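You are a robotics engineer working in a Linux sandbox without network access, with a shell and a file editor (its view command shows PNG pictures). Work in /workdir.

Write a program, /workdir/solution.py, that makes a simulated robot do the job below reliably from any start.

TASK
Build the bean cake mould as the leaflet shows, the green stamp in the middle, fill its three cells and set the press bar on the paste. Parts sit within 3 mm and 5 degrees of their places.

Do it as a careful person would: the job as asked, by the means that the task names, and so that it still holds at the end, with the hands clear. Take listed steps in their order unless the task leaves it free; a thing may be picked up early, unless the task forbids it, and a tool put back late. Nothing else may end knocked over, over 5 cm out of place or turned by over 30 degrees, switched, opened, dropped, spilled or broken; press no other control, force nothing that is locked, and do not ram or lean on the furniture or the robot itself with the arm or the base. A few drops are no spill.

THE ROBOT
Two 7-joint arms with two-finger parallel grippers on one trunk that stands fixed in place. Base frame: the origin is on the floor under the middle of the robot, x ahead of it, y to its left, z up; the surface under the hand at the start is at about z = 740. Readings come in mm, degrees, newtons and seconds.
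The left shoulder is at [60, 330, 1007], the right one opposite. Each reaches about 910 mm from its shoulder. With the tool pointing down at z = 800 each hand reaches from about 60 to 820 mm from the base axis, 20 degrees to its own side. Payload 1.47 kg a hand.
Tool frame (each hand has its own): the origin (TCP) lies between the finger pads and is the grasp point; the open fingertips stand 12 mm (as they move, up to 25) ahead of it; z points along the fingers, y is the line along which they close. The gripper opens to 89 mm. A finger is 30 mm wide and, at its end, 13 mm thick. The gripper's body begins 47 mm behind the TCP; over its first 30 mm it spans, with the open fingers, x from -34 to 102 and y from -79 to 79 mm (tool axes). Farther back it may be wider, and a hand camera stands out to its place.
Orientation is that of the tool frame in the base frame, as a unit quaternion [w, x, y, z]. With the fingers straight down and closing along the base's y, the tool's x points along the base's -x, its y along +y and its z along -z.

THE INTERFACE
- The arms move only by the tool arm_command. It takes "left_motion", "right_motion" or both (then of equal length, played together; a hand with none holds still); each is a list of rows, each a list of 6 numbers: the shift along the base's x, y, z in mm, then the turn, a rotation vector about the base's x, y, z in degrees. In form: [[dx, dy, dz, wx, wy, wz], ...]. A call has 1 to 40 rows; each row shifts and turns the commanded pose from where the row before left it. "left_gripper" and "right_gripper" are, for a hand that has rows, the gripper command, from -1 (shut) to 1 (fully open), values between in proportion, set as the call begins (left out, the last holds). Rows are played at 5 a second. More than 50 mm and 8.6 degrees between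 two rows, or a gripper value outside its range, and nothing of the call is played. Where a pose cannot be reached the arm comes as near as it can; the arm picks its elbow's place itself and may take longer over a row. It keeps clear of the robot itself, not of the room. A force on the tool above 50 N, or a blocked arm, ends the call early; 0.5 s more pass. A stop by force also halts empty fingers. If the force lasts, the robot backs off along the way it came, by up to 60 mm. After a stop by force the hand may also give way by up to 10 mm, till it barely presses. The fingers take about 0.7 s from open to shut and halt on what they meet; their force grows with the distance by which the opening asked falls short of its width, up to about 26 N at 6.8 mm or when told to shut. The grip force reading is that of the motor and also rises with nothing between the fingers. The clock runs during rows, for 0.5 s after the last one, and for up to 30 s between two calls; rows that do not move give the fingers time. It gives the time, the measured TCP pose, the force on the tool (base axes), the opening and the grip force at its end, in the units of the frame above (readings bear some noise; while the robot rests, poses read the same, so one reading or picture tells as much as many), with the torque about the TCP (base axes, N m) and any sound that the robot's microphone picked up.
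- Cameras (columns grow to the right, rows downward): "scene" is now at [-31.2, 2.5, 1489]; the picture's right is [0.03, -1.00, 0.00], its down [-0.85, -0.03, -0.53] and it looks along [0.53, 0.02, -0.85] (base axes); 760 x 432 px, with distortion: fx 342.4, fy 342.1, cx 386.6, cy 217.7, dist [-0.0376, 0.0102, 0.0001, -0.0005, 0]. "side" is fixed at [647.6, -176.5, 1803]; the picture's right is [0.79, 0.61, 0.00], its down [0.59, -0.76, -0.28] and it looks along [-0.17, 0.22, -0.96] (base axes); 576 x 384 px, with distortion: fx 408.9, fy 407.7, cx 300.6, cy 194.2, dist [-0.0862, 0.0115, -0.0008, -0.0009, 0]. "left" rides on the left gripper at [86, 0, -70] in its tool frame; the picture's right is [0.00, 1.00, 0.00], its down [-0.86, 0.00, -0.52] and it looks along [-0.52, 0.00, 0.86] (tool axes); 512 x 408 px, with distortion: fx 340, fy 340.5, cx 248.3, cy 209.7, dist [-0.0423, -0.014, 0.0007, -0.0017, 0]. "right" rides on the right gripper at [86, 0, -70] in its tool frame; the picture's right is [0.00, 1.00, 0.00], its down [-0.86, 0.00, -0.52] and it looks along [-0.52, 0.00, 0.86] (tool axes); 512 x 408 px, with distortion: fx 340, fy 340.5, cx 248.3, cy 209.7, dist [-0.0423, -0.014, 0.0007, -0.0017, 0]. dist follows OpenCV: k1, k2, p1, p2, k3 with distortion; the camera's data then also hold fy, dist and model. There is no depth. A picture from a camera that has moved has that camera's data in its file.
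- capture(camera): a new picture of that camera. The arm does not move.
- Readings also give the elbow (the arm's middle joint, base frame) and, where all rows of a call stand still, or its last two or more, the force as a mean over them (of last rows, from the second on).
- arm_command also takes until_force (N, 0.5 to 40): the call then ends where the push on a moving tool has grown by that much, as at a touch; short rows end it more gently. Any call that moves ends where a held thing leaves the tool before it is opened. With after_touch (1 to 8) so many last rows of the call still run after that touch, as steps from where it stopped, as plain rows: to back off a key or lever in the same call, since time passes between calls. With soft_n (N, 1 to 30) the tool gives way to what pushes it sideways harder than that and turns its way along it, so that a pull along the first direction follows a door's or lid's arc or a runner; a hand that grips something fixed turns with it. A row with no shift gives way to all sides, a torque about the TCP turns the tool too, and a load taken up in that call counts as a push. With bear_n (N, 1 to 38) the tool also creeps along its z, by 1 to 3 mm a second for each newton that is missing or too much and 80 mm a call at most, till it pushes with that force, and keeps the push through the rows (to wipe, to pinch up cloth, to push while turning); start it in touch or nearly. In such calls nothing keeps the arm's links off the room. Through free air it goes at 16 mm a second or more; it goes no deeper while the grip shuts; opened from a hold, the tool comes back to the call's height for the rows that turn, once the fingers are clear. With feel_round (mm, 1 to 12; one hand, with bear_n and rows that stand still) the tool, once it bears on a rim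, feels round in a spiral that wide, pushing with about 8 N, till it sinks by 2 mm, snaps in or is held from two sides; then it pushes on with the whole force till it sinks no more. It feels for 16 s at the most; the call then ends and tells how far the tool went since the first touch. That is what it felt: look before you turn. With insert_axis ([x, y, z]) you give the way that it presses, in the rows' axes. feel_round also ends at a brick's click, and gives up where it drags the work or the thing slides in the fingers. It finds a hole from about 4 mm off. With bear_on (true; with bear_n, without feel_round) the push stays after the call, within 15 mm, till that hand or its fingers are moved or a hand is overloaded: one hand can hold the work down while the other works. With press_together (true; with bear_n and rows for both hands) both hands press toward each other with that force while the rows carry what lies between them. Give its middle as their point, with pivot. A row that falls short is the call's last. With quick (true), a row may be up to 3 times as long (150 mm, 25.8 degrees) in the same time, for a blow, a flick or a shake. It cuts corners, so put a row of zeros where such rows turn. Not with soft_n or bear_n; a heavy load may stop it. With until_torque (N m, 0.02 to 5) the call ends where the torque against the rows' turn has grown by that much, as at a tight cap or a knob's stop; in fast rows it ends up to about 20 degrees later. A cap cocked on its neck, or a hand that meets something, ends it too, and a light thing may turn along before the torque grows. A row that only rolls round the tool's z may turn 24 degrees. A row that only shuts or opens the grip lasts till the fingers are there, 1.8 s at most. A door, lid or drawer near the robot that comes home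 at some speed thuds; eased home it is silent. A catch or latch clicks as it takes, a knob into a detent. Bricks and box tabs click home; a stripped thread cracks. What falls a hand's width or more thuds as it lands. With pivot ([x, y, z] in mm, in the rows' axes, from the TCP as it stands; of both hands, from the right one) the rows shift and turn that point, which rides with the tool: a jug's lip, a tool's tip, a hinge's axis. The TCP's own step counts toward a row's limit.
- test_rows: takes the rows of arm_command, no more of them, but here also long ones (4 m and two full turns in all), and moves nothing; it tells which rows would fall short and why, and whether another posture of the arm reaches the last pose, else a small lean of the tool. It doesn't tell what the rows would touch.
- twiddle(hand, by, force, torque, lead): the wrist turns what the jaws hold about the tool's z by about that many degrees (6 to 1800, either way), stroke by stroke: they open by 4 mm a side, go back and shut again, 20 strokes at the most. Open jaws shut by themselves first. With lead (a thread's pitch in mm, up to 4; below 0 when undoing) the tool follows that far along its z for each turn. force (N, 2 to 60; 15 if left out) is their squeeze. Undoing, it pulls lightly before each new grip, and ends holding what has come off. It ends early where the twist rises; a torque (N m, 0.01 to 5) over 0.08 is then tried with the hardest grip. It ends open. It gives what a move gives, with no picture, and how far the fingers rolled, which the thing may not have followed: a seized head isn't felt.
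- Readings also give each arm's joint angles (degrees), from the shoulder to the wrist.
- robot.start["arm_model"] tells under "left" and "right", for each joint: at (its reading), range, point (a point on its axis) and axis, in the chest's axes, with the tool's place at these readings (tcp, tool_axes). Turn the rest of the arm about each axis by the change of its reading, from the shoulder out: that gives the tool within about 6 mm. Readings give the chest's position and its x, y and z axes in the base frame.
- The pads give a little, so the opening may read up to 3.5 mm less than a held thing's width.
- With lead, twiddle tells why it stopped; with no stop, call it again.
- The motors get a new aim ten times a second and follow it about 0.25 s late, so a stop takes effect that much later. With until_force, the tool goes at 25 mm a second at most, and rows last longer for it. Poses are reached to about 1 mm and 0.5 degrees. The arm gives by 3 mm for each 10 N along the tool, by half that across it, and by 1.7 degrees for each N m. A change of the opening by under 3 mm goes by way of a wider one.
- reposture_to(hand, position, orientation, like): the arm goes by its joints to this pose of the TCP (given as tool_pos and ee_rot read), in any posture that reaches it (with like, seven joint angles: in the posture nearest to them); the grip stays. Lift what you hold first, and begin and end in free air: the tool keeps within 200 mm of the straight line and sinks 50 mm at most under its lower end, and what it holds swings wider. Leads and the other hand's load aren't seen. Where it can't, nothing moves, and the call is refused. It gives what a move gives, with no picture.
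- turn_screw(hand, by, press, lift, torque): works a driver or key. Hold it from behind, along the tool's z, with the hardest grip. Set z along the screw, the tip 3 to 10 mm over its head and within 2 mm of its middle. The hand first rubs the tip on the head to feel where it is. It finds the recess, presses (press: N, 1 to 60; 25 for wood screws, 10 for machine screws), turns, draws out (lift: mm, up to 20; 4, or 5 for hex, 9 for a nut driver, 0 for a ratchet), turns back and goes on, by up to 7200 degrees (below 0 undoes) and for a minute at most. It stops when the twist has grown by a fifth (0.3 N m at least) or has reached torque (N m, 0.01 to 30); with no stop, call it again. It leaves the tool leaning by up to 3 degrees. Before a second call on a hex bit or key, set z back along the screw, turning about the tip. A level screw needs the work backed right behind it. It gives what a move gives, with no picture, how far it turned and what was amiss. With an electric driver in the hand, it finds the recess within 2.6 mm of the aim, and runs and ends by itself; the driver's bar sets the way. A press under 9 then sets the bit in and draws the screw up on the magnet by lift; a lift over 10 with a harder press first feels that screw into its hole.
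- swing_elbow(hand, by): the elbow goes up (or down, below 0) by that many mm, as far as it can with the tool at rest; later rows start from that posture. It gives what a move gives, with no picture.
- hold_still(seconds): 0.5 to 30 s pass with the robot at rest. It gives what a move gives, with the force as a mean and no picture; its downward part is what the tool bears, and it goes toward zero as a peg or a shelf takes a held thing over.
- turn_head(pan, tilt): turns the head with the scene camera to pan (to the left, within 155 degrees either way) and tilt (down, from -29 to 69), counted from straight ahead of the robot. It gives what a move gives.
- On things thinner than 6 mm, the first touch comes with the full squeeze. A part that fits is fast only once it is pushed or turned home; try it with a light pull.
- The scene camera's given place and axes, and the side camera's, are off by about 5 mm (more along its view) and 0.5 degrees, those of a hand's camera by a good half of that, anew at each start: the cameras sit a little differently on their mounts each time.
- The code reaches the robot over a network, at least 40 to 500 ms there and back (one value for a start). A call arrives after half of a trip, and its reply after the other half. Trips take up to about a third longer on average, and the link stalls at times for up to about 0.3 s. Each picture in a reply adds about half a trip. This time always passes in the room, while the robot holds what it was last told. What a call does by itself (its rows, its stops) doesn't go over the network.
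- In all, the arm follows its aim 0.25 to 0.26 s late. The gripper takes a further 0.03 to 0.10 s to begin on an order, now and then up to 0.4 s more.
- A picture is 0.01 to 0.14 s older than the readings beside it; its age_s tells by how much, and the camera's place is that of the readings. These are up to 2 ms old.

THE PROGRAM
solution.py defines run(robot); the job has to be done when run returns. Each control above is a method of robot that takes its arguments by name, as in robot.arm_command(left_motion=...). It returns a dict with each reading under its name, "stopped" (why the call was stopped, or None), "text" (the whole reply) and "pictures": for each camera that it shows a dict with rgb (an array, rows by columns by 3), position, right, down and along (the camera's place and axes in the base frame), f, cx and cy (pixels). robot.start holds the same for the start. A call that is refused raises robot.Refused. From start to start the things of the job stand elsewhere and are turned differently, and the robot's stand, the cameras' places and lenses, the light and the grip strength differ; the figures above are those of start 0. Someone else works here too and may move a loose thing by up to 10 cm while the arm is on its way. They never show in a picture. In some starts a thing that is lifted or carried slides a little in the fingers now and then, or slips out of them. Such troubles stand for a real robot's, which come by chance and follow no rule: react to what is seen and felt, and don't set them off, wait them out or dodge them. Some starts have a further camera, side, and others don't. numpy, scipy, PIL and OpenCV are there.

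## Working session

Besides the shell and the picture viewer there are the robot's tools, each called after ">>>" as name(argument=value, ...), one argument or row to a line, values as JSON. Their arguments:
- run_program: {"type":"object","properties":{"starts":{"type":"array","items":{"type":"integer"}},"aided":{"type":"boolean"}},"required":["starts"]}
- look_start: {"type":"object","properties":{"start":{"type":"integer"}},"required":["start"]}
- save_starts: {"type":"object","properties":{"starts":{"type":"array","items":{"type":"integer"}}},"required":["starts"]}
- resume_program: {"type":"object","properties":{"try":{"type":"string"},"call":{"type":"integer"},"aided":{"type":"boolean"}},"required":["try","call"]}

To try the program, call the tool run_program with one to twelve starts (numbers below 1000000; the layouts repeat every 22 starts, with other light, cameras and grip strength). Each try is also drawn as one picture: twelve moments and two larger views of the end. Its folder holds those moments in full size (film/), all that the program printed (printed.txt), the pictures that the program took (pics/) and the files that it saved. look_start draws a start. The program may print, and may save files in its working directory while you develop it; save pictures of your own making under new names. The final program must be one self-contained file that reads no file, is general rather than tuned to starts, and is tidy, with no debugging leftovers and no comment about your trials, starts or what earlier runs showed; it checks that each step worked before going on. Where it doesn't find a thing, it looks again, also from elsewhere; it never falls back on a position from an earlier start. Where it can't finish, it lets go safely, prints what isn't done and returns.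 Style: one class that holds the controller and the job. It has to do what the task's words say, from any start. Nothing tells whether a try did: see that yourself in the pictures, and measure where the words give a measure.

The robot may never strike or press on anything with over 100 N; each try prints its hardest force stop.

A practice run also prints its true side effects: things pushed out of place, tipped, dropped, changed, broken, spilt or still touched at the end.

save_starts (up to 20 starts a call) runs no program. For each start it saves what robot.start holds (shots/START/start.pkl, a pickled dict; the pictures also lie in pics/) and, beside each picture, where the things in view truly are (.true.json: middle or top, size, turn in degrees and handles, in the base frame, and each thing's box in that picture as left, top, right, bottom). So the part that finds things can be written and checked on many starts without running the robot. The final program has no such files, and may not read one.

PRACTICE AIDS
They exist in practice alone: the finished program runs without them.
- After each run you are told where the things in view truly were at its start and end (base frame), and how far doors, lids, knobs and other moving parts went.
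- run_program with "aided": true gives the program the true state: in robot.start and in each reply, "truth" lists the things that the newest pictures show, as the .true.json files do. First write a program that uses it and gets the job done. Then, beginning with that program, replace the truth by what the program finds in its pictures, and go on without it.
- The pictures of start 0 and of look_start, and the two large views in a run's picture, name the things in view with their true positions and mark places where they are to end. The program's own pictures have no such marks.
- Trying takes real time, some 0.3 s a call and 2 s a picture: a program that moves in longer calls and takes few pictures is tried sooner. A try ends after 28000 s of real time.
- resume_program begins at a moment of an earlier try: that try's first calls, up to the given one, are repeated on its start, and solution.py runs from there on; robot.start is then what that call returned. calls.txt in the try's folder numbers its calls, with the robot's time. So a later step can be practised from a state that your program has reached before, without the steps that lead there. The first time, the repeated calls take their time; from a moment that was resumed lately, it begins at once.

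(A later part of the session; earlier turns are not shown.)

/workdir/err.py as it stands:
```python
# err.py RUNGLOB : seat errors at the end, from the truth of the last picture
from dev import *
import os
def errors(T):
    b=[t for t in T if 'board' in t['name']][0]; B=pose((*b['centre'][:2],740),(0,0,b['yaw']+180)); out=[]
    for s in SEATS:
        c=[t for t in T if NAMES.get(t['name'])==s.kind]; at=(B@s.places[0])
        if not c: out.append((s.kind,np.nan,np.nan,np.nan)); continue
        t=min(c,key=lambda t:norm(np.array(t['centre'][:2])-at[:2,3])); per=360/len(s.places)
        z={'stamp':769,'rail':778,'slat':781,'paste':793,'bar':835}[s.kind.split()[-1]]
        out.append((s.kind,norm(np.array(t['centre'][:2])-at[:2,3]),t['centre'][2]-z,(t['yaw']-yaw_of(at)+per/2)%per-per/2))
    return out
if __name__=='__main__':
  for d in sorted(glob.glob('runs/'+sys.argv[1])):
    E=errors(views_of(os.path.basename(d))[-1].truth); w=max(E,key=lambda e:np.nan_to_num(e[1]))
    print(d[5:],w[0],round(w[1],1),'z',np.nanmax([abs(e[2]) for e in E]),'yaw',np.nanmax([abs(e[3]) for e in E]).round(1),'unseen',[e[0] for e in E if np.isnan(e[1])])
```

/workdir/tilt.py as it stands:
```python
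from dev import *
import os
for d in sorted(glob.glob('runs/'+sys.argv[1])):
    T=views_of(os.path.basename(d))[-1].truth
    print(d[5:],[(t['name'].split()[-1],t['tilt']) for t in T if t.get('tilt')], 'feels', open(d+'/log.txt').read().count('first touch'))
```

>>> run_program(
  starts=[1012,1013,1014,1015,1016,1017,1018,1019,1020,1021,1022,1023],
  aided=true,
)

```text
start 1012: the program ran to its end; ended at 801 s after 437 calls; force stops 0; side effects: none; picture: runs/030_start1012/film.png
truly, at the start (base frame, mm): mould board middle [366.0, 19.0, 796.0], turned -94.0 degrees; mould rail middle [420.0, 412.0, 757.0], turned 88.0 degrees; mould rail middle [355.0, 322.0, 757.0], turned 81.0 degrees; cross slat middle [667.0, 394.0, 755.0], turned -174.0 degrees; cross slat middle [546.0, 333.0, 755.0], turned -146.0 degrees; cross slat middle [273.0, 323.0, 755.0], turned 64.0 degrees; cross slat middle [451.0, 219.0, 755.0], turned -7.0 degrees; flower stamp middle [278.0, -374.0, 748.0], turned -33.0 degrees; ring stamp middle [260.0, -180.0, 748.0], turned -78.0 degrees; lattice stamp middle [293.0, -279.0, 748.0], turned 19.0 degrees; bean paste block middle [418.0, -348.0, 761.0], turned -11.0 degrees; bean paste block middle [422.0, -202.0, 761.0], turned 142.0 degrees; bean paste block middle [515.0, -306.0, 757.0], turned -54.0 degrees; press bar middle [513.0, -102.0, 765.0], turned 95.0 degrees; paste tray middle [411.0, -282.0, 744.0], turned -94.0 degrees; leaflet middle [667.0, -66.0, 873.0], turned -88.0 degrees
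truly, at the end (base frame, mm): mould board middle [362.0, 18.0, 796.0], turned -94.0 degrees; mould rail middle [331.0, 21.0, 778.0], turned 86.0 degrees; mould rail middle [393.0, 16.0, 778.0], turned 86.0 degrees; cross slat middle [360.0, -11.0, 781.0], turned 176.0 degrees; cross slat middle [369.0, 108.0, 781.0], turned 176.0 degrees; cross slat middle [356.0, -72.0, 781.0], turned -4.0 degrees; cross slat middle [364.0, 48.0, 781.0], turned -4.0 degrees; flower stamp middle [367.0, 78.0, 769.0], turned -4.0 degrees; ring stamp middle [362.0, 18.0, 769.0], turned -94.0 degrees; lattice stamp middle [358.0, -41.0, 769.0], turned -4.0 degrees; bean paste block middle [358.0, -43.0, 793.0], turned -4.0 degrees; bean paste block middle [367.0, 78.0, 793.0], turned 176.0 degrees; bean paste block middle [363.0, 18.0, 793.0], turned -4.0 degrees; press bar middle [362.0, 18.0, 835.0], turned 86.0 degrees; ribbed tin middle [324.0, -630.0, 759.0], turned -90.0 degrees; ribbed tin middle [494.0, -630.0, 759.0], turned -90.0 degrees

start 1013: the program ran to its end; ended at 1099 s after 519 calls; force stops 0; side effects: none; picture: runs/030_start1013/film.png
truly, at the start (base frame, mm): mould board middle [529.0, 28.0, 796.0], turned -88.0 degrees; mould rail middle [476.0, 354.0, 757.0], turned 75.0 degrees; mould rail middle [609.0, 376.0, 757.0], turned 133.0 degrees; cross slat middle [831.0, 317.0, 755.0], turned -118.0 degrees; cross slat middle [679.0, 159.0, 755.0], turned 20.0 degrees; cross slat middle [745.0, 305.0, 755.0], turned -82.0 degrees; cross slat middle [582.0, 241.0, 755.0], turned -160.0 degrees; flower stamp middle [485.0, -423.0, 748.0], turned -98.0 degrees; ring stamp middle [706.0, -230.0, 748.0], turned -6.0 degrees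; lattice stamp middle [503.0, -318.0, 748.0], turned -155.0 degrees; bean paste block middle [774.0, -380.0, 757.0], turned -7.0 degrees; bean paste block middle [471.0, -218.0, 757.0], turned -47.0 degrees; bean paste block middle [718.0, -305.0, 757.0], turned -43.0 degrees; press bar middle [704.0, -50.0, 765.0], turned -90.0 degrees; bean dumpling pack middle [504.0, 755.0, 749.0], turned -86.0 degrees; paste tray middle [609.0, -320.0, 744.0], turned -90.0 degrees
truly, at the end (base frame, mm): mould board middle [527.0, 24.0, 796.0], turned -88.0 degrees; mould rail middle [496.0, 24.0, 778.0], turned 92.0 degrees; mould rail middle [558.0, 26.0, 778.0], turned 92.0 degrees; cross slat middle [528.0, -5.0, 781.0], turned -178.0 degrees; cross slat middle [530.0, -66.0, 781.0], turned 2.0 degrees; cross slat middle [527.0, 54.0, 781.0], turned -178.0 degrees; cross slat middle [525.0, 114.0, 781.0], turned -178.0 degrees; flower stamp middle [525.0, 85.0, 769.0], turned -88.0 degrees; ring stamp middle [528.0, 25.0, 769.0], turned 1.0 degrees; lattice stamp middle [529.0, -35.0, 769.0], turned -89.0 degrees; bean paste block middle [526.0, 84.0, 793.0], turned 92.0 degrees; bean paste block middle [529.0, -36.0, 793.0], turned 2.0 degrees; bean paste block middle [528.0, 24.0, 793.0], turned 2.0 degrees; press bar middle [528.0, 25.0, 835.0], turned -88.0 degrees; ribbed tin middle [524.0, -680.0, 759.0], turned -90.0 degrees; bean dumpling pack middle [504.0, 755.0, 749.0], turned -86.0 degrees

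start 1014: the program ran to its end; ended at 1025 s after 453 calls; force stops 0; side effects: none; picture: runs/030_start1014/film.png
truly, at the start (base frame, mm): mould board middle [528.0, -105.0, 796.0], turned -91.0 degrees; mould rail middle [497.0, 231.0, 757.0], turned -84.0 degrees; mould rail middle [705.0, 164.0, 757.0], turned 173.0 degrees; cross slat middle [700.0, 286.0, 755.0], turned 122.0 degrees; cross slat middle [445.0, 154.0, 755.0], turned 83.0 degrees; cross slat middle [693.0, 33.0, 755.0], turned 11.0 degrees; cross slat middle [672.0, 84.0, 755.0], turned -9.0 degrees; flower stamp middle [698.0, -371.0, 748.0], turned -66.0 degrees; ring stamp middle [467.0, -328.0, 748.0], turned 161.0 degrees; lattice stamp middle [463.0, -466.0, 748.0], turned -124.0 degrees; bean paste block middle [661.0, -475.0, 757.0], turned -161.0 degrees; bean paste block middle [556.0, -498.0, 761.0], turned -179.0 degrees; bean paste block middle [464.0, -582.0, 757.0], turned 39.0 degrees; press bar middle [694.0, -145.0, 765.0], turned -90.0 degrees; paste tray middle [567.0, -404.0, 744.0], turned -89.0 degrees
truly, at the end (base frame, mm): mould board middle [528.0, -105.0, 796.0], turned -91.0 degrees; mould rail middle [560.0, -106.0, 778.0], turned -91.0 degrees; mould rail middle [498.0, -105.0, 778.0], turned 89.0 degrees; cross slat middle [528.0, -136.0, 781.0], turned -1.0 degrees; cross slat middle [530.0, -15.0, 781.0], turned -1.0 degrees; cross slat middle [527.0, -195.0, 781.0], turned -1.0 degrees; cross slat middle [529.0, -75.0, 781.0], turned -1.0 degrees; flower stamp middle [529.0, -44.0, 769.0], turned 0.0 degrees; ring stamp middle [529.0, -104.0, 769.0], turned 179.0 degrees; lattice stamp middle [528.0, -164.0, 769.0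], turned -91.0 degrees; bean paste block middle [528.0, -104.0, 793.0], turned -91.0 degrees; bean paste block middle [529.0, -45.0, 793.0], turned -90.0 degrees; bean paste block middle [528.0, -165.0, 793.0], turned 89.0 degrees; press bar middle [528.0, -105.0, 835.0], turned -91.0 degrees; bean dumpling pack middle [504.0, 655.0, 749.0], turned -86.0 degrees; paste tray middle [567.0, -404.0, 744.0], turned -90.0 degrees

start 1015: the program ran to its end; ended at 867 s after 433 calls; force stops 0; side effects: none; picture: runs/030_start1015/film.png
truly, at the start (base frame, mm): mould board middle [523.0, -70.0, 796.0], turned -90.0 degrees; mould rail middle [447.0, 271.0, 757.0], turned -91.0 degrees; mould rail middle [513.0, 246.0, 757.0], turned -83.0 degrees; cross slat middle [666.0, 262.0, 755.0], turned -66.0 degrees; cross slat middle [870.0, 235.0, 755.0], turned 107.0 degrees; cross slat middle [594.0, 188.0, 755.0], turned -65.0 degrees; cross slat middle [716.0, 147.0, 755.0], turned 1.0 degrees; flower stamp middle [466.0, -385.0, 748.0], turned 38.0 degrees; ring stamp middle [521.0, -265.0, 748.0], turned -75.0 degrees; lattice stamp middle [724.0, -245.0, 748.0], turned -99.0 degrees; bean paste block middle [625.0, -394.0, 761.0], turned -12.0 degrees; bean paste block middle [615.0, -466.0, 761.0], turned -6.0 degrees; bean paste block middle [833.0, -346.0, 757.0], turned 39.0 degrees; press bar middle [733.0, -39.0, 765.0], turned -80.0 degrees; paste tray middle [622.0, -373.0, 744.0], turned -91.0 degrees
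truly, at the end (base frame, mm): mould board middle [518.0, -71.0, 796.0], turned -89.0 degrees; mould rail middle [486.0, -71.0, 778.0], turned -89.0 degrees; mould rail middle [548.0, -70.0, 778.0], turned -89.0 degrees; cross slat middle [517.0, -40.0, 781.0], turned -179.0 degrees; cross slat middle [518.0, -101.0, 781.0], turned 1.0 degrees; cross slat middle [516.0, 19.0, 781.0], turned -179.0 degrees; cross slat middle [519.0, -161.0, 781.0], turned 1.0 degrees; flower stamp middle [517.0, -11.0, 769.0], turned 91.0 degrees; ring stamp middle [518.0, -72.0, 769.0], turned -89.0 degrees; lattice stamp middle [519.0, -131.0, 769.0], turned -89.0 degrees; bean paste block middle [518.0, -71.0, 793.0], turned 1.0 degrees; bean paste block middle [516.0, -11.0, 793.0], turned 1.0 degrees; bean paste block middle [518.0, -132.0, 793.0], turned 91.0 degrees; press bar middle [517.0, -71.0, 835.0], turned -89.0 degrees; bean dumpling pack middle [504.0, 705.0, 749.0], turned -86.0 degrees; ribbed tin middle [524.0, -730.0, 759.0], turned -90.0 degrees

start 1016: the program ran to its end; ended at 987 s after 446 calls; force stops 0; side effects: none; picture: runs/030_start1016/film.png
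truly, at the start (base frame, mm): mould board middle [552.0, 32.0, 796.0], turned -96.0 degrees; mould rail middle [494.0, 360.0, 757.0], turned -95.0 degrees; mould rail middle [533.0, 332.0, 757.0], turned -90.0 degrees; cross slat middle [854.0, 301.0, 755.0], turned 121.0 degrees; cross slat middle [438.0, 303.0, 755.0], turned -76.0 degrees; cross slat middle [611.0, 298.0, 755.0], turned -23.0 degrees; cross slat middle [745.0, 364.0, 755.0], turned -42.0 degrees; flower stamp middle [468.0, -389.0, 748.0], turned -176.0 degrees; ring stamp middle [734.0, -249.0, 748.0], turned -100.0 degrees; lattice stamp middle [497.0, -242.0, 748.0], turned 65.0 degrees; bean paste block middle [609.0, -314.0, 761.0], turned -172.0 degrees; bean paste block middle [486.0, -317.0, 757.0], turned -24.0 degrees; bean paste block middle [743.0, -364.0, 757.0], turned 151.0 degrees; press bar middle [714.0, 114.0, 765.0], turned -99.0 degrees; paste tray middle [609.0, -270.0, 744.0], turned -90.0 degrees
truly, at the end (base frame, mm): mould board middle [552.0, 32.0, 796.0], turned -96.0 degrees; mould rail middle [521.0, 34.0, 778.0], turned -96.0 degrees; mould rail middle [582.0, 28.0, 778.0], turned -96.0 degrees; cross slat middle [548.0, 1.0, 781.0], turned -6.0 degrees; cross slat middle [560.0, 121.0, 781.0], turned 174.0 degrees; cross slat middle [542.0, -58.0, 781.0], turned 174.0 degrees; cross slat middle [554.0, 61.0, 781.0], turned -6.0 degrees; flower stamp middle [558.0, 92.0, 769.0], turned 174.0 degrees; ring stamp middle [552.0, 32.0, 769.0], turned -96.0 degrees; lattice stamp middle [547.0, -28.0, 769.0], turned 84.0 degrees; bean paste block middle [551.0, 32.0, 793.0], turned -95.0 degrees; bean paste block middle [557.0, 93.0, 793.0], turned -6.0 degrees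; bean paste block middle [545.0, -28.0, 793.0], turned 84.0 degrees; press bar middle [552.0, 31.0, 835.0], turned -96.0 degrees; ribbed tin middle [524.0, -630.0, 759.0], turned -90.0 degrees

start 1017: the program ran to its end; ended at 833 s after 448 calls; force stops 0; side effects: none; picture: runs/030_start1017/film.png
truly, at the start (base frame, mm): mould board middle [466.0, -20.0, 796.0], turned -93.0 degrees; mould rail middle [416.0, 340.0, 757.0], turned -79.0 degrees; mould rail middle [493.0, 256.0, 757.0], turned -92.0 degrees; cross slat middle [705.0, 288.0, 755.0], turned -25.0 degrees; cross slat middle [566.0, 313.0, 755.0], turned -78.0 degrees; cross slat middle [655.0, 393.0, 755.0], turned 152.0 degrees; cross slat middle [662.0, 146.0, 755.0], turned -110.0 degrees; flower stamp middle [402.0, -390.0, 748.0], turned 179.0 degrees; ring stamp middle [439.0, -248.0, 748.0], turned 87.0 degrees; lattice stamp middle [657.0, -284.0, 748.0], turned 120.0 degrees; bean paste block middle [752.0, -412.0, 757.0], turned 77.0 degrees; bean paste block middle [472.0, -381.0, 757.0], turned 176.0 degrees; bean paste block middle [673.0, -411.0, 757.0], turned -43.0 degrees; press bar middle [669.0, -72.0, 765.0], turned -84.0 degrees; paste tray middle [559.0, -320.0, 744.0], turned -90.0 degrees
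truly, at the end (base frame, mm): mould board middle [464.0, -19.0, 796.0], turned -92.0 degrees; mould rail middle [433.0, -18.0, 778.0], turned -92.0 degrees; mould rail middle [495.0, -20.0, 778.0], turned -92.0 degrees; cross slat middle [466.0, 11.0, 781.0], turned -2.0 degrees; cross slat middle [468.0, 71.0, 781.0], turned 178.0 degrees; cross slat middle [463.0, -49.0, 781.0], turned 178.0 degrees; cross slat middle [461.0, -109.0, 781.0], turned 178.0 degrees; flower stamp middle [467.0, 40.0, 769.0], turned 178.0 degrees; ring stamp middle [464.0, -19.0, 769.0], turned 88.0 degrees; lattice stamp middle [462.0, -79.0, 769.0], turned 88.0 degrees; bean paste block middle [466.0, 40.0, 793.0], turned 88.0 degrees; bean paste block middle [461.0, -79.0, 793.0], turned 177.0 degrees; bean paste block middle [465.0, -19.0, 793.0], turned -2.0 degrees; press bar middle [464.0, -19.0, 835.0], turned -92.0 degrees; ribbed tin middle [474.0, -680.0, 759.0], turned -90.0 degrees; bean dumpling pack middle [454.0, 755.0, 749.0], turned -86.0 degrees

start 1018: the program ran to its end; ended at 1243 s after 590 calls; force stops 0; side effects: none; picture: runs/030_start1018/film.png
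truly, at the start (base frame, mm): mould board middle [590.0, 95.0, 796.0], turned -79.0 degrees; mould rail middle [514.0, 408.0, 757.0], turned -101.0 degrees; mould rail middle [599.0, 477.0, 757.0], turned 94.0 degrees; cross slat middle [749.0, 324.0, 755.0], turned -7.0 degrees; cross slat middle [615.0, 290.0, 755.0], turned 19.0 degrees; cross slat middle [851.0, 469.0, 755.0], turned -57.0 degrees; cross slat middle [767.0, 257.0, 755.0], turned 167.0 degrees; flower stamp middle [779.0, -245.0, 748.0], turned 39.0 degrees; ring stamp middle [533.0, -113.0, 748.0], turned -121.0 degrees; lattice stamp middle [514.0, -208.0, 748.0], turned 74.0 degrees; bean paste block middle [654.0, -237.0, 761.0], turned -132.0 degrees; bean paste block middle [863.0, -281.0, 757.0], turned 118.0 degrees; bean paste block middle [537.0, -329.0, 757.0], turned 150.0 degrees; press bar middle [755.0, -8.0, 765.0], turned -92.0 degrees; paste tray middle [644.0, -234.0, 744.0], turned -89.0 degrees
truly, at the end (base frame, mm): mould board middle [590.0, 95.0, 796.0], turned -79.0 degrees; mould rail middle [560.0, 89.0, 778.0], turned -79.0 degrees; mould rail middle [621.0, 101.0, 778.0], turned 101.0 degrees; cross slat middle [607.0, 6.0, 781.0], turned 11.0 degrees; cross slat middle [573.0, 183.0, 781.0], turned 11.0 degrees; cross slat middle [597.0, 65.0, 781.0], turned 11.0 degrees; cross slat middle [584.0, 124.0, 781.0], turned -169.0 degrees; flower stamp middle [578.0, 154.0, 769.0], turned -169.0 degrees; ring stamp middle [590.0, 95.0, 769.0], turned -79.0 degrees; lattice stamp middle [602.0, 37.0, 769.0], turned 101.0 degrees; bean paste block middle [589.0, 95.0, 793.0], turned -79.0 degrees; bean paste block middle [602.0, 34.0, 793.0], turned -169.0 degrees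; bean paste block middle [580.0, 154.0, 793.0], turned -169.0 degrees; press bar middle [590.0, 96.0, 835.0], turned -79.0 degrees; ribbed tin middle [574.0, -580.0, 759.0], turned -90.0 degrees

start 1019: the program ran to its end; ended at 913 s after 454 calls; force stops 0; side effects: none; picture: runs/030_start1019/film.png
truly, at the start (base frame, mm): mould board middle [520.0, -47.0, 796.0], turned -94.0 degrees; mould rail middle [434.0, 230.0, 757.0], turned -90.0 degrees; mould rail middle [505.0, 404.0, 757.0], turned -92.0 degrees; cross slat middle [673.0, 152.0, 755.0], turned 177.0 degrees; cross slat middle [392.0, 113.0, 755.0], turned -83.0 degrees; cross slat middle [612.0, 227.0, 755.0], turned 23.0 degrees; cross slat middle [747.0, 240.0, 755.0], turned -9.0 degrees; flower stamp middle [415.0, -489.0, 748.0], turned 60.0 degrees; ring stamp middle [658.0, -300.0, 748.0], turned 129.0 degrees; lattice stamp middle [397.0, -250.0, 748.0], turned -59.0 degrees; bean paste block middle [408.0, -340.0, 757.0], turned -14.0 degrees; bean paste block middle [526.0, -405.0, 761.0], turned -8.0 degrees; bean paste block middle [629.0, -401.0, 757.0], turned 45.0 degrees; press bar middle [645.0, -28.0, 765.0], turned -90.0 degrees; paste tray middle [512.0, -347.0, 744.0], turned -91.0 degrees; leaflet middle [833.0, -103.0, 873.0], turned -85.0 degrees
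truly, at the end (base frame, mm): mould board middle [520.0, -47.0, 796.0], turned -94.0 degrees; mould rail middle [550.0, -48.0, 778.0], turned -94.0 degrees; mould rail middle [488.0, -44.0, 778.0], turned -94.0 degrees; cross slat middle [513.0, -136.0, 781.0], turned 176.0 degrees; cross slat middle [517.0, -76.0, 781.0], turned -4.0 degrees; cross slat middle [525.0, 43.0, 781.0], turned -4.0 degrees; cross slat middle [521.0, -16.0, 781.0], turned -4.0 degrees; flower stamp middle [524.0, 13.0, 769.0], turned 86.0 degrees; ring stamp middle [520.0, -46.0, 769.0], turned 176.0 degrees; lattice stamp middle [516.0, -107.0, 769.0], turned -94.0 degrees; bean paste block middle [515.0, -106.0, 793.0], turned -4.0 degrees; bean paste block middle [522.0, 14.0, 793.0], turned -5.0 degrees; bean paste block middle [519.0, -46.0, 793.0], turned 86.0 degrees; press bar middle [519.0, -46.0, 835.0], turned -94.0 degrees; bean dumpling pack middle [454.0, 705.0, 749.0], turned -86.0 degrees; ribbed tin middle [474.0, -730.0, 759.0], turned -90.0 degrees

start 1020: the program ran to its end; ended at 909 s after 450 calls; force stops 0; side effects: none; picture: runs/030_start1020/film.png
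truly, at the start (base frame, mm): mould board middle [521.0, 24.0, 796.0], turned -92.0 degrees; mould rail middle [468.0, 313.0, 757.0], turned -103.0 degrees; mould rail middle [529.0, 378.0, 757.0], turned -94.0 degrees; cross slat middle [829.0, 399.0, 755.0], turned 171.0 degrees; cross slat middle [650.0, 383.0, 755.0], turned -104.0 degrees; cross slat middle [691.0, 174.0, 755.0], turned 172.0 degrees; cross slat middle [712.0, 246.0, 755.0], turned 179.0 degrees; flower stamp middle [483.0, -296.0, 748.0], turned -175.0 degrees; ring stamp middle [489.0, -192.0, 748.0], turned -14.0 degrees; lattice stamp middle [491.0, -376.0, 748.0], turned 176.0 degrees; bean paste block middle [705.0, -386.0, 757.0], turned 40.0 degrees; bean paste block middle [827.0, -259.0, 757.0], turned 25.0 degrees; bean paste block middle [742.0, -237.0, 757.0], turned -167.0 degrees; press bar middle [702.0, -1.0, 765.0], turned -95.0 degrees; paste tray middle [609.0, -270.0, 744.0], turned -90.0 degrees
truly, at the end (base frame, mm): mould board middle [520.0, 22.0, 796.0], turned -92.0 degrees; mould rail middle [489.0, 23.0, 778.0], turned -92.0 degrees; mould rail middle [551.0, 22.0, 778.0], turned -92.0 degrees; cross slat middle [519.0, -7.0, 781.0], turned 178.0 degrees; cross slat middle [522.0, 113.0, 781.0], turned 178.0 degrees; cross slat middle [521.0, 52.0, 781.0], turned 178.0 degrees; cross slat middle [517.0, -67.0, 781.0], turned 178.0 degrees; flower stamp middle [522.0, 83.0, 769.0], turned 178.0 degrees; ring stamp middle [521.0, 22.0, 769.0], turned -1.0 degrees; lattice stamp middle [518.0, -37.0, 769.0], turned 178.0 degrees; bean paste block middle [520.0, 22.0, 793.0], turned 89.0 degrees; bean paste block middle [517.0, -39.0, 793.0], turned 89.0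 degrees; bean paste block middle [521.0, 82.0, 793.0], turned -92.0 degrees; press bar middle [520.0, 22.0, 835.0], turned -92.0 degrees; ribbed tin middle [524.0, -630.0, 759.0], turned -90.0 degrees

start 1021: the program ran to its end; ended at 818 s after 421 calls; force stops 0; side effects: none; picture: runs/030_start1021/film.png
truly, at the start (base frame, mm): mould board middle [578.0, -67.0, 796.0], turned -95.0 degrees; mould rail middle [477.0, 263.0, 757.0], turned -73.0 degrees; mould rail middle [544.0, 230.0, 757.0], turned -90.0 degrees; cross slat middle [664.0, 346.0, 755.0], turned 110.0 degrees; cross slat middle [803.0, 216.0, 755.0], turned -15.0 degrees; cross slat middle [642.0, 242.0, 755.0], turned 5.0 degrees; cross slat middle [787.0, 321.0, 755.0], turned 105.0 degrees; flower stamp middle [504.0, -506.0, 748.0], turned -159.0 degrees; ring stamp middle [507.0, -295.0, 748.0], turned -75.0 degrees; lattice stamp middle [490.0, -429.0, 748.0], turned 119.0 degrees; bean paste block middle [728.0, -269.0, 757.0], turned 142.0 degrees; bean paste block middle [766.0, -425.0, 757.0], turned 125.0 degrees; bean paste block middle [600.0, -386.0, 761.0], turned 117.0 degrees; press bar middle [714.0, -26.0, 765.0], turned 90.0 degrees; paste tray middle [609.0, -370.0, 744.0], turned -90.0 degrees
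truly, at the end (base frame, mm): mould board middle [577.0, -69.0, 796.0], turned -96.0 degrees; mould rail middle [545.0, -66.0, 778.0], turned -96.0 degrees; mould rail middle [607.0, -72.0, 778.0], turned -96.0 degrees; cross slat middle [568.0, -159.0, 781.0], turned -5.0 degrees; cross slat middle [579.0, -40.0, 781.0], turned -6.0 degrees; cross slat middle [585.0, 20.0, 781.0], turned -5.0 degrees; cross slat middle [573.0, -99.0, 781.0], turned -5.0 degrees; flower stamp middle [583.0, -9.0, 769.0], turned 174.0 degrees; ring stamp middle [577.0, -68.0, 769.0], turned -96.0 degrees; lattice stamp middle [571.0, -128.0, 769.0], turned 84.0 degrees; bean paste block middle [576.0, -68.0, 793.0], turned 174.0 degrees; bean paste block middle [571.0, -128.0, 793.0], turned 175.0 degrees; bean paste block middle [582.0, -8.0, 793.0], turned 175.0 degrees; press bar middle [576.0, -69.0, 835.0], turned 84.0 degrees; bean dumpling pack middle [504.0, 705.0, 749.0], turned -86.0 degrees; ribbed tin middle [524.0, -730.0, 759.0], turned -90.0 degrees

start 1022: the program ran to its end; ended at 2345 s after 881 calls; force stops 0; side effects: none; picture: runs/030_start1022/film.png
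truly, at the start (base frame, mm): mould board middle [623.0, -23.0, 796.0], turned -95.0 degrees; mould rail middle [508.0, 57.0, 757.0], turned -90.0 degrees; mould rail middle [570.0, 283.0, 757.0], turned -104.0 degrees; cross slat middle [659.0, 348.0, 755.0], turned 115.0 degrees; cross slat middle [832.0, 298.0, 755.0], turned 54.0 degrees; cross slat middle [497.0, 373.0, 755.0], turned 96.0 degrees; cross slat middle [760.0, 472.0, 755.0], turned 111.0 degrees; flower stamp middle [513.0, -411.0, 748.0], turned 2.0 degrees; ring stamp middle [532.0, -237.0, 748.0], turned 164.0 degrees; lattice stamp middle [529.0, -325.0, 748.0], turned -110.0 degrees; bean paste block middle [840.0, -312.0, 757.0], turned -110.0 degrees; bean paste block middle [512.0, -484.0, 757.0], turned 131.0 degrees; bean paste block middle [647.0, -257.0, 761.0], turned 165.0 degrees; press bar middle [765.0, -100.0, 765.0], turned -95.0 degrees; paste tray middle [638.0, -318.0, 744.0], turned -88.0 degrees
truly, at the end (base frame, mm): mould board middle [616.0, -24.0, 796.0], turned -97.0 degrees; mould rail middle [667.0, -28.0, 772.0], turned -100.0 degrees; mould rail middle [571.0, -2.0, 772.0], turned -100.0 degrees; cross slat middle [661.0, 348.0, 755.0], turned 115.0 degrees; cross slat middle [787.0, 295.0, 745.0], turned -36.0 degrees; cross slat middle [495.0, 376.0, 755.0], turned 97.0 degrees; cross slat middle [762.0, 471.0, 755.0], turned 111.0 degrees; flower stamp middle [623.0, 35.0, 769.0], turned -7.0 degrees; ring stamp middle [615.0, -24.0, 769.0], turned 174.0 degrees; lattice stamp middle [609.0, -84.0, 769.0], turned -97.0 degrees; bean paste block middle [840.0, -312.0, 757.0], turned -110.0 degrees; bean paste block middle [512.0, -484.0, 757.0], turned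 131.0 degrees; bean paste block middle [647.0, -257.0, 761.0], turned 165.0 degrees; press bar middle [765.0, -100.0, 765.0], turned -95.0 degrees; ribbed tin middle [574.0, -680.0, 759.0], turned -90.0 degrees
Stopped because the slat could not be seated. Not seated: slat, slat, slat, slat, paste, paste, paste, press bar.

start 1023: the program ran to its end; ended at 979 s after 479 calls; force stops 0; side effects: none; picture: runs/030_start1023/film.png
truly, at the start (base frame, mm): mould board middle [479.0, 1.0, 796.0], turned -98.0 degrees; mould rail middle [400.0, 322.0, 757.0], turned -85.0 degrees; mould rail middle [465.0, 402.0, 757.0], turned 89.0 degrees; cross slat middle [689.0, 311.0, 755.0], turned -87.0 degrees; cross slat middle [519.0, 290.0, 755.0], turned 92.0 degrees; cross slat middle [634.0, 431.0, 755.0], turned -35.0 degrees; cross slat middle [684.0, 180.0, 755.0], turned 12.0 degrees; flower stamp middle [463.0, -444.0, 748.0], turned 143.0 degrees; ring stamp middle [461.0, -228.0, 748.0], turned -78.0 degrees; lattice stamp middle [430.0, -351.0, 748.0], turned 38.0 degrees; bean paste block middle [696.0, -264.0, 757.0], turned 129.0 degrees; bean paste block middle [572.0, -396.0, 761.0], turned -175.0 degrees; bean paste block middle [651.0, -347.0, 757.0], turned 52.0 degrees; press bar middle [699.0, -64.0, 765.0], turned -90.0 degrees; paste tray middle [559.0, -320.0, 744.0], turned -90.0 degrees
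truly, at the end (base frame, mm): mould board middle [479.0, 0.0, 796.0], turned -98.0 degrees; mould rail middle [448.0, 4.0, 778.0], turned -98.0 degrees; mould rail middle [510.0, -4.0, 778.0], turned 82.0 degrees; cross slat middle [483.0, 29.0, 781.0], turned 172.0 degrees; cross slat middle [492.0, 88.0, 781.0], turned -8.0 degrees; cross slat middle [475.0, -30.0, 781.0], turned -8.0 degrees; cross slat middle [466.0, -89.0, 781.0], turned -8.0 degrees; flower stamp middle [487.0, 60.0, 769.0], turned 172.0 degrees; ring stamp middle [479.0, 1.0, 769.0], turned -98.0 degrees; lattice stamp middle [470.0, -59.0, 769.0], turned 82.0 degrees; bean paste block middle [479.0, 0.0, 793.0], turned 172.0 degrees; bean paste block middle [471.0, -59.0, 793.0], turned -98.0 degrees; bean paste block middle [488.0, 60.0, 793.0], turned 82.0 degrees; press bar middle [479.0, 0.0, 835.0], turned -98.0 degrees; ribbed tin middle [474.0, -680.0, 759.0], turned -90.0 degrees; bean dumpling pack middle [454.0, 755.0, 749.0], turned -86.0 degrees
```

```bash
cd /workdir && ls && python3 sm.py '030*' && python3 err.py '030*' && python3 tilt.py '030*'
```

```text
__pycache__
brief.txt
calib8.npy
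calib_all.pkl
carry.pkl
chk.py
col.py
col2.py
dev.py
e.py
ed.py
err.py
fb.py
ff.py
ff2.py
final_v1.py
fp.py
fs.py
fs2.py
leaf.pkl
lf.py
lf2.py
lf3.py
lg.sh
lint.py
load.py
m.png
m2.png
mc.py
mc0.pkl
mc1.pkl
mk.sh
mkcases.py
mkheld.py
mksurv.py
mont.py
o1.txt
o2.txt
off.py
overview.txt
pics
plot.py
res.py
rp.py
runs
shots
show.py
sm.py
solution.py
src
src_bak1
src_bak2
src_bak3
src_bak4
src_bak5
src_bak6
start0
surv.pkl
t1.py
t10.py
t11.py
t12.py
t13.py
t14.py
t15.py
t16.py
t17.py
t18.py
t19.py
t2.py
t20.py
t21.py
t22.py
t23.py
t24.py
t25.py
t26.py
t27.py
t28.py
t29.py
t3.py
t30.py
t31.py
t32.py
t33.py
t34.py
t35.py
t4.py
t5.py
t6.py
t7.py
t8.py
t9.py
tf.py
tf2.py
tf3.py
th.py
th_out.pkl
tilt.py
ts.py
tv.py
v1.py
x1.py
x2.py
x3.py
x4.py
x5.py
xbase.py
030_start1012 g r b r r s s s s p p p p 

030_start1013 g redRv22: <no longer there v24 last 486 -423 -0 board -449 55> [v27 458 -436 8 t0] r blackRv36: <not carried over v39 last 603 -83 100 board -109 -72> [BAD #146 v42 none true 647 -98 8 yaw -84 tilt 180] <SEARCH #157 v45 black stamp []> <SEARCH #180 v51 black stamp []> <SEARCH #192 v54 black stamp ['648 -98 755 179 9 0']> <RESCUE handover 18s> blackRv54/l180: HANDED SLIDE(v62 -0,2,-1) ok; r r s slatLv96/l24: SLIDE(v100 1,2,-2) ok; s s p pasteRv131/l8: SLIDE(v135 1,2,-1) SLIDE(v137 -1,-1,3) ok; p p 

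030_start1014 g redRv23: <no longer there v25 last 697 -372 -0 board -265 -172> [v28 775 -435 8 t0] redRv28/l6: sup0.0@v36 ok; b r r s s s s p p p p 

030_start1015 g r b r r s s s s p p p p 

030_start1016 g r b r r s s slatLv81: SLIDE(v85 -0,3,0) ok; s pasteRv101: <no longer there v103 last 743 -364 -0 board -375 -227> [v106 839 -343 17 t0] p p p pressLv133: bsup0.52@v138 ok; 

030_start1017 g r b r r slatLv61/l24: SLIDE(v65 1,2,-3) ok; s s s p p p pressRv124: <not lifted v127 last 670 -74 61 board -45 -208> [v130 670 -70 25 t0] p 

030_start1018 g redRv22/l6: <no longer there v24 last 779 -244 -0 board -370 -121> [v27 825 -166 8 t0] <RESCUE putdown 3s> redRv27/l30: <not lifted v31 last 824 -164 60 board -299 -180> [v34 806 -181 8 t0] r blackRv43: SLIDE(v47 -1,4,0) ok; r r s s slatLv93: SLIDE(v97 1,2,-0) ok; slatLv101/l30/c-12: <it does not go in v119 last 594 64 28 board -30 1> [v123 749 324 15 t0] s pasteRv136: <NOT SEATED #451 v145 1.7 -1.7 0.1 -0.0 -0.0 -0.3> p p p p 

030_start1019 g redRv22: <not lifted v25 last 456 -490 60 board -447 32> [v28 428 -484 8 t0] r b r r s s s s pasteRv107: SLIDE(v112 -0,5,1) ok; pasteRv116: SLIDE(v120 -1,4,1) ok; p p 

030_start1020 g r blackRv32: <no longer there v34 last 491 -376 -0 board -399 20> [v37 503 -291 8 t0] b r r s s s s pasteRv104: SLIDE(v108 2,-1,-2) ok; p p p 

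030_start1021 g r b r r s s s s p p p p 

030_start1022 g r b railLv42: SLIDE(v46 -3,-1,-0) ok; railLv51: SLIDE(v55 -2,-1,0) ok8; slatLv66/l24: <it does not go in v83 last 627 68 38 board 93 -0> [v87 657 348 15 t0] slatLv87/l24: <it does not go in v104 last 623 64 37 board 89 3> [v108 495 376 15 t0] slatLv108/l24: bsup0.52@v112 bsup0.51@v117 <it does not go in v125 last 626 68 37 board 93 0> [v129 660 347 15 t0] slatLv129/l24: bsup0.52@v133 bsup0.51@v134 bsup0.52@v135 bsup0.53@v138 <it does not go in v146 last 627 68 37 board 93 -1> [v150 760 470 15 t0] slatLv150/l24: bsup0.53@v155 SLIDE(v157 -5,-1,2) <it does not go in v167 last 626 68 37 board 94 0> [v171 495 371 15 t0] slatLv171/l24: bsup0.54@v176 <it does not go in v188 last 628 68 37 board 94 -1> [v192 834 298 15 t0] slatLv192/l24: bsup0.45@v196 <the board is not where v196 last 628 64 119 board 90 -1> [v200 835 295 15 t0] <DRAG slat #633 v200 at 835 295 754 by -80 0 lean 20> [v203 787 295 5 t90] <DRAG slat #651 v203 at 660 346 756 by 14 -79 lean 0> [v206 675 285 15 t0] slatLv206/l24: bsup0.42@v211 <the board is not where v211 last 628 65 117 board 91 -1> [v215 661 348 15 t0] <DRAG slat #700 v215 at 496 371 756 by 61 -51 lean 0> [v218 547 330 15 t0] slatLv218/l24: bsup0.43@v222 <the board is not where v222 last 625 64 118 board 90 1> [v226 497 373 15 t0] slatLv226/l24: bsup0.51@v230 <it does not go in v243 last 624 65 37 board 90 2> [v247 495 376 15 t0] slatLv247/l24: <it does not go in v265 last 629 67 37 board 93 -1> [v269 762 471 15 t0] <UNFINISHED> 

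030_start1023 g r blackRv31: <no longer there v33 last 430 -351 -0 board -356 -2> [v36 437 -262 8 t0] b r r s s s s <UNSEATED #318 v102 5 3 sup 0.78 0.2 -2.5 0.1 -2.9 0.0 -0.1> s p p p p 

030_start1012 paste 1.2 z 0.0 yaw 0.0 unseen []
030_start1013 green stamp 1.4 z 0.0 yaw 1.0 unseen []
030_start1014 black stamp 1.4 z 0.0 yaw 1.0 unseen []
030_start1015 paste 1.5 z 0.0 yaw 0.0 unseen []
030_start1016 paste 1.8 z 0.0 yaw 1.0 unseen []
030_start1017 red stamp 1.3 z 0.0 yaw 1.0 unseen []
030_start1018 paste 2.2 z 0.0 yaw 0.0 unseen []
030_start1019 paste 2.5 z 0.0 yaw 1.0 unseen []
030_start1020 slat 1.6 z 0.0 yaw 1.0 unseen []
030_start1021 paste 1.8 z 0.0 yaw 1.0 unseen []
030_start1022 slat 447.0 z 70.0 yaw 29.0 unseen []
030_start1023 slat 1.2 z 0.0 yaw 0.0 unseen []
030_start1012 [] feels 1
030_start1013 [] feels 1
030_start1014 [] feels 2
030_start1015 [] feels 2
030_start1016 [] feels 2
030_start1017 [] feels 1
030_start1018 [] feels 6
030_start1019 [] feels 0
030_start1020 [] feels 3
030_start1021 [] feels 2
030_start1022 [('rail', 90), ('rail', 90), ('slat', 90)] feels 4
030_start1023 [] feels 2
```

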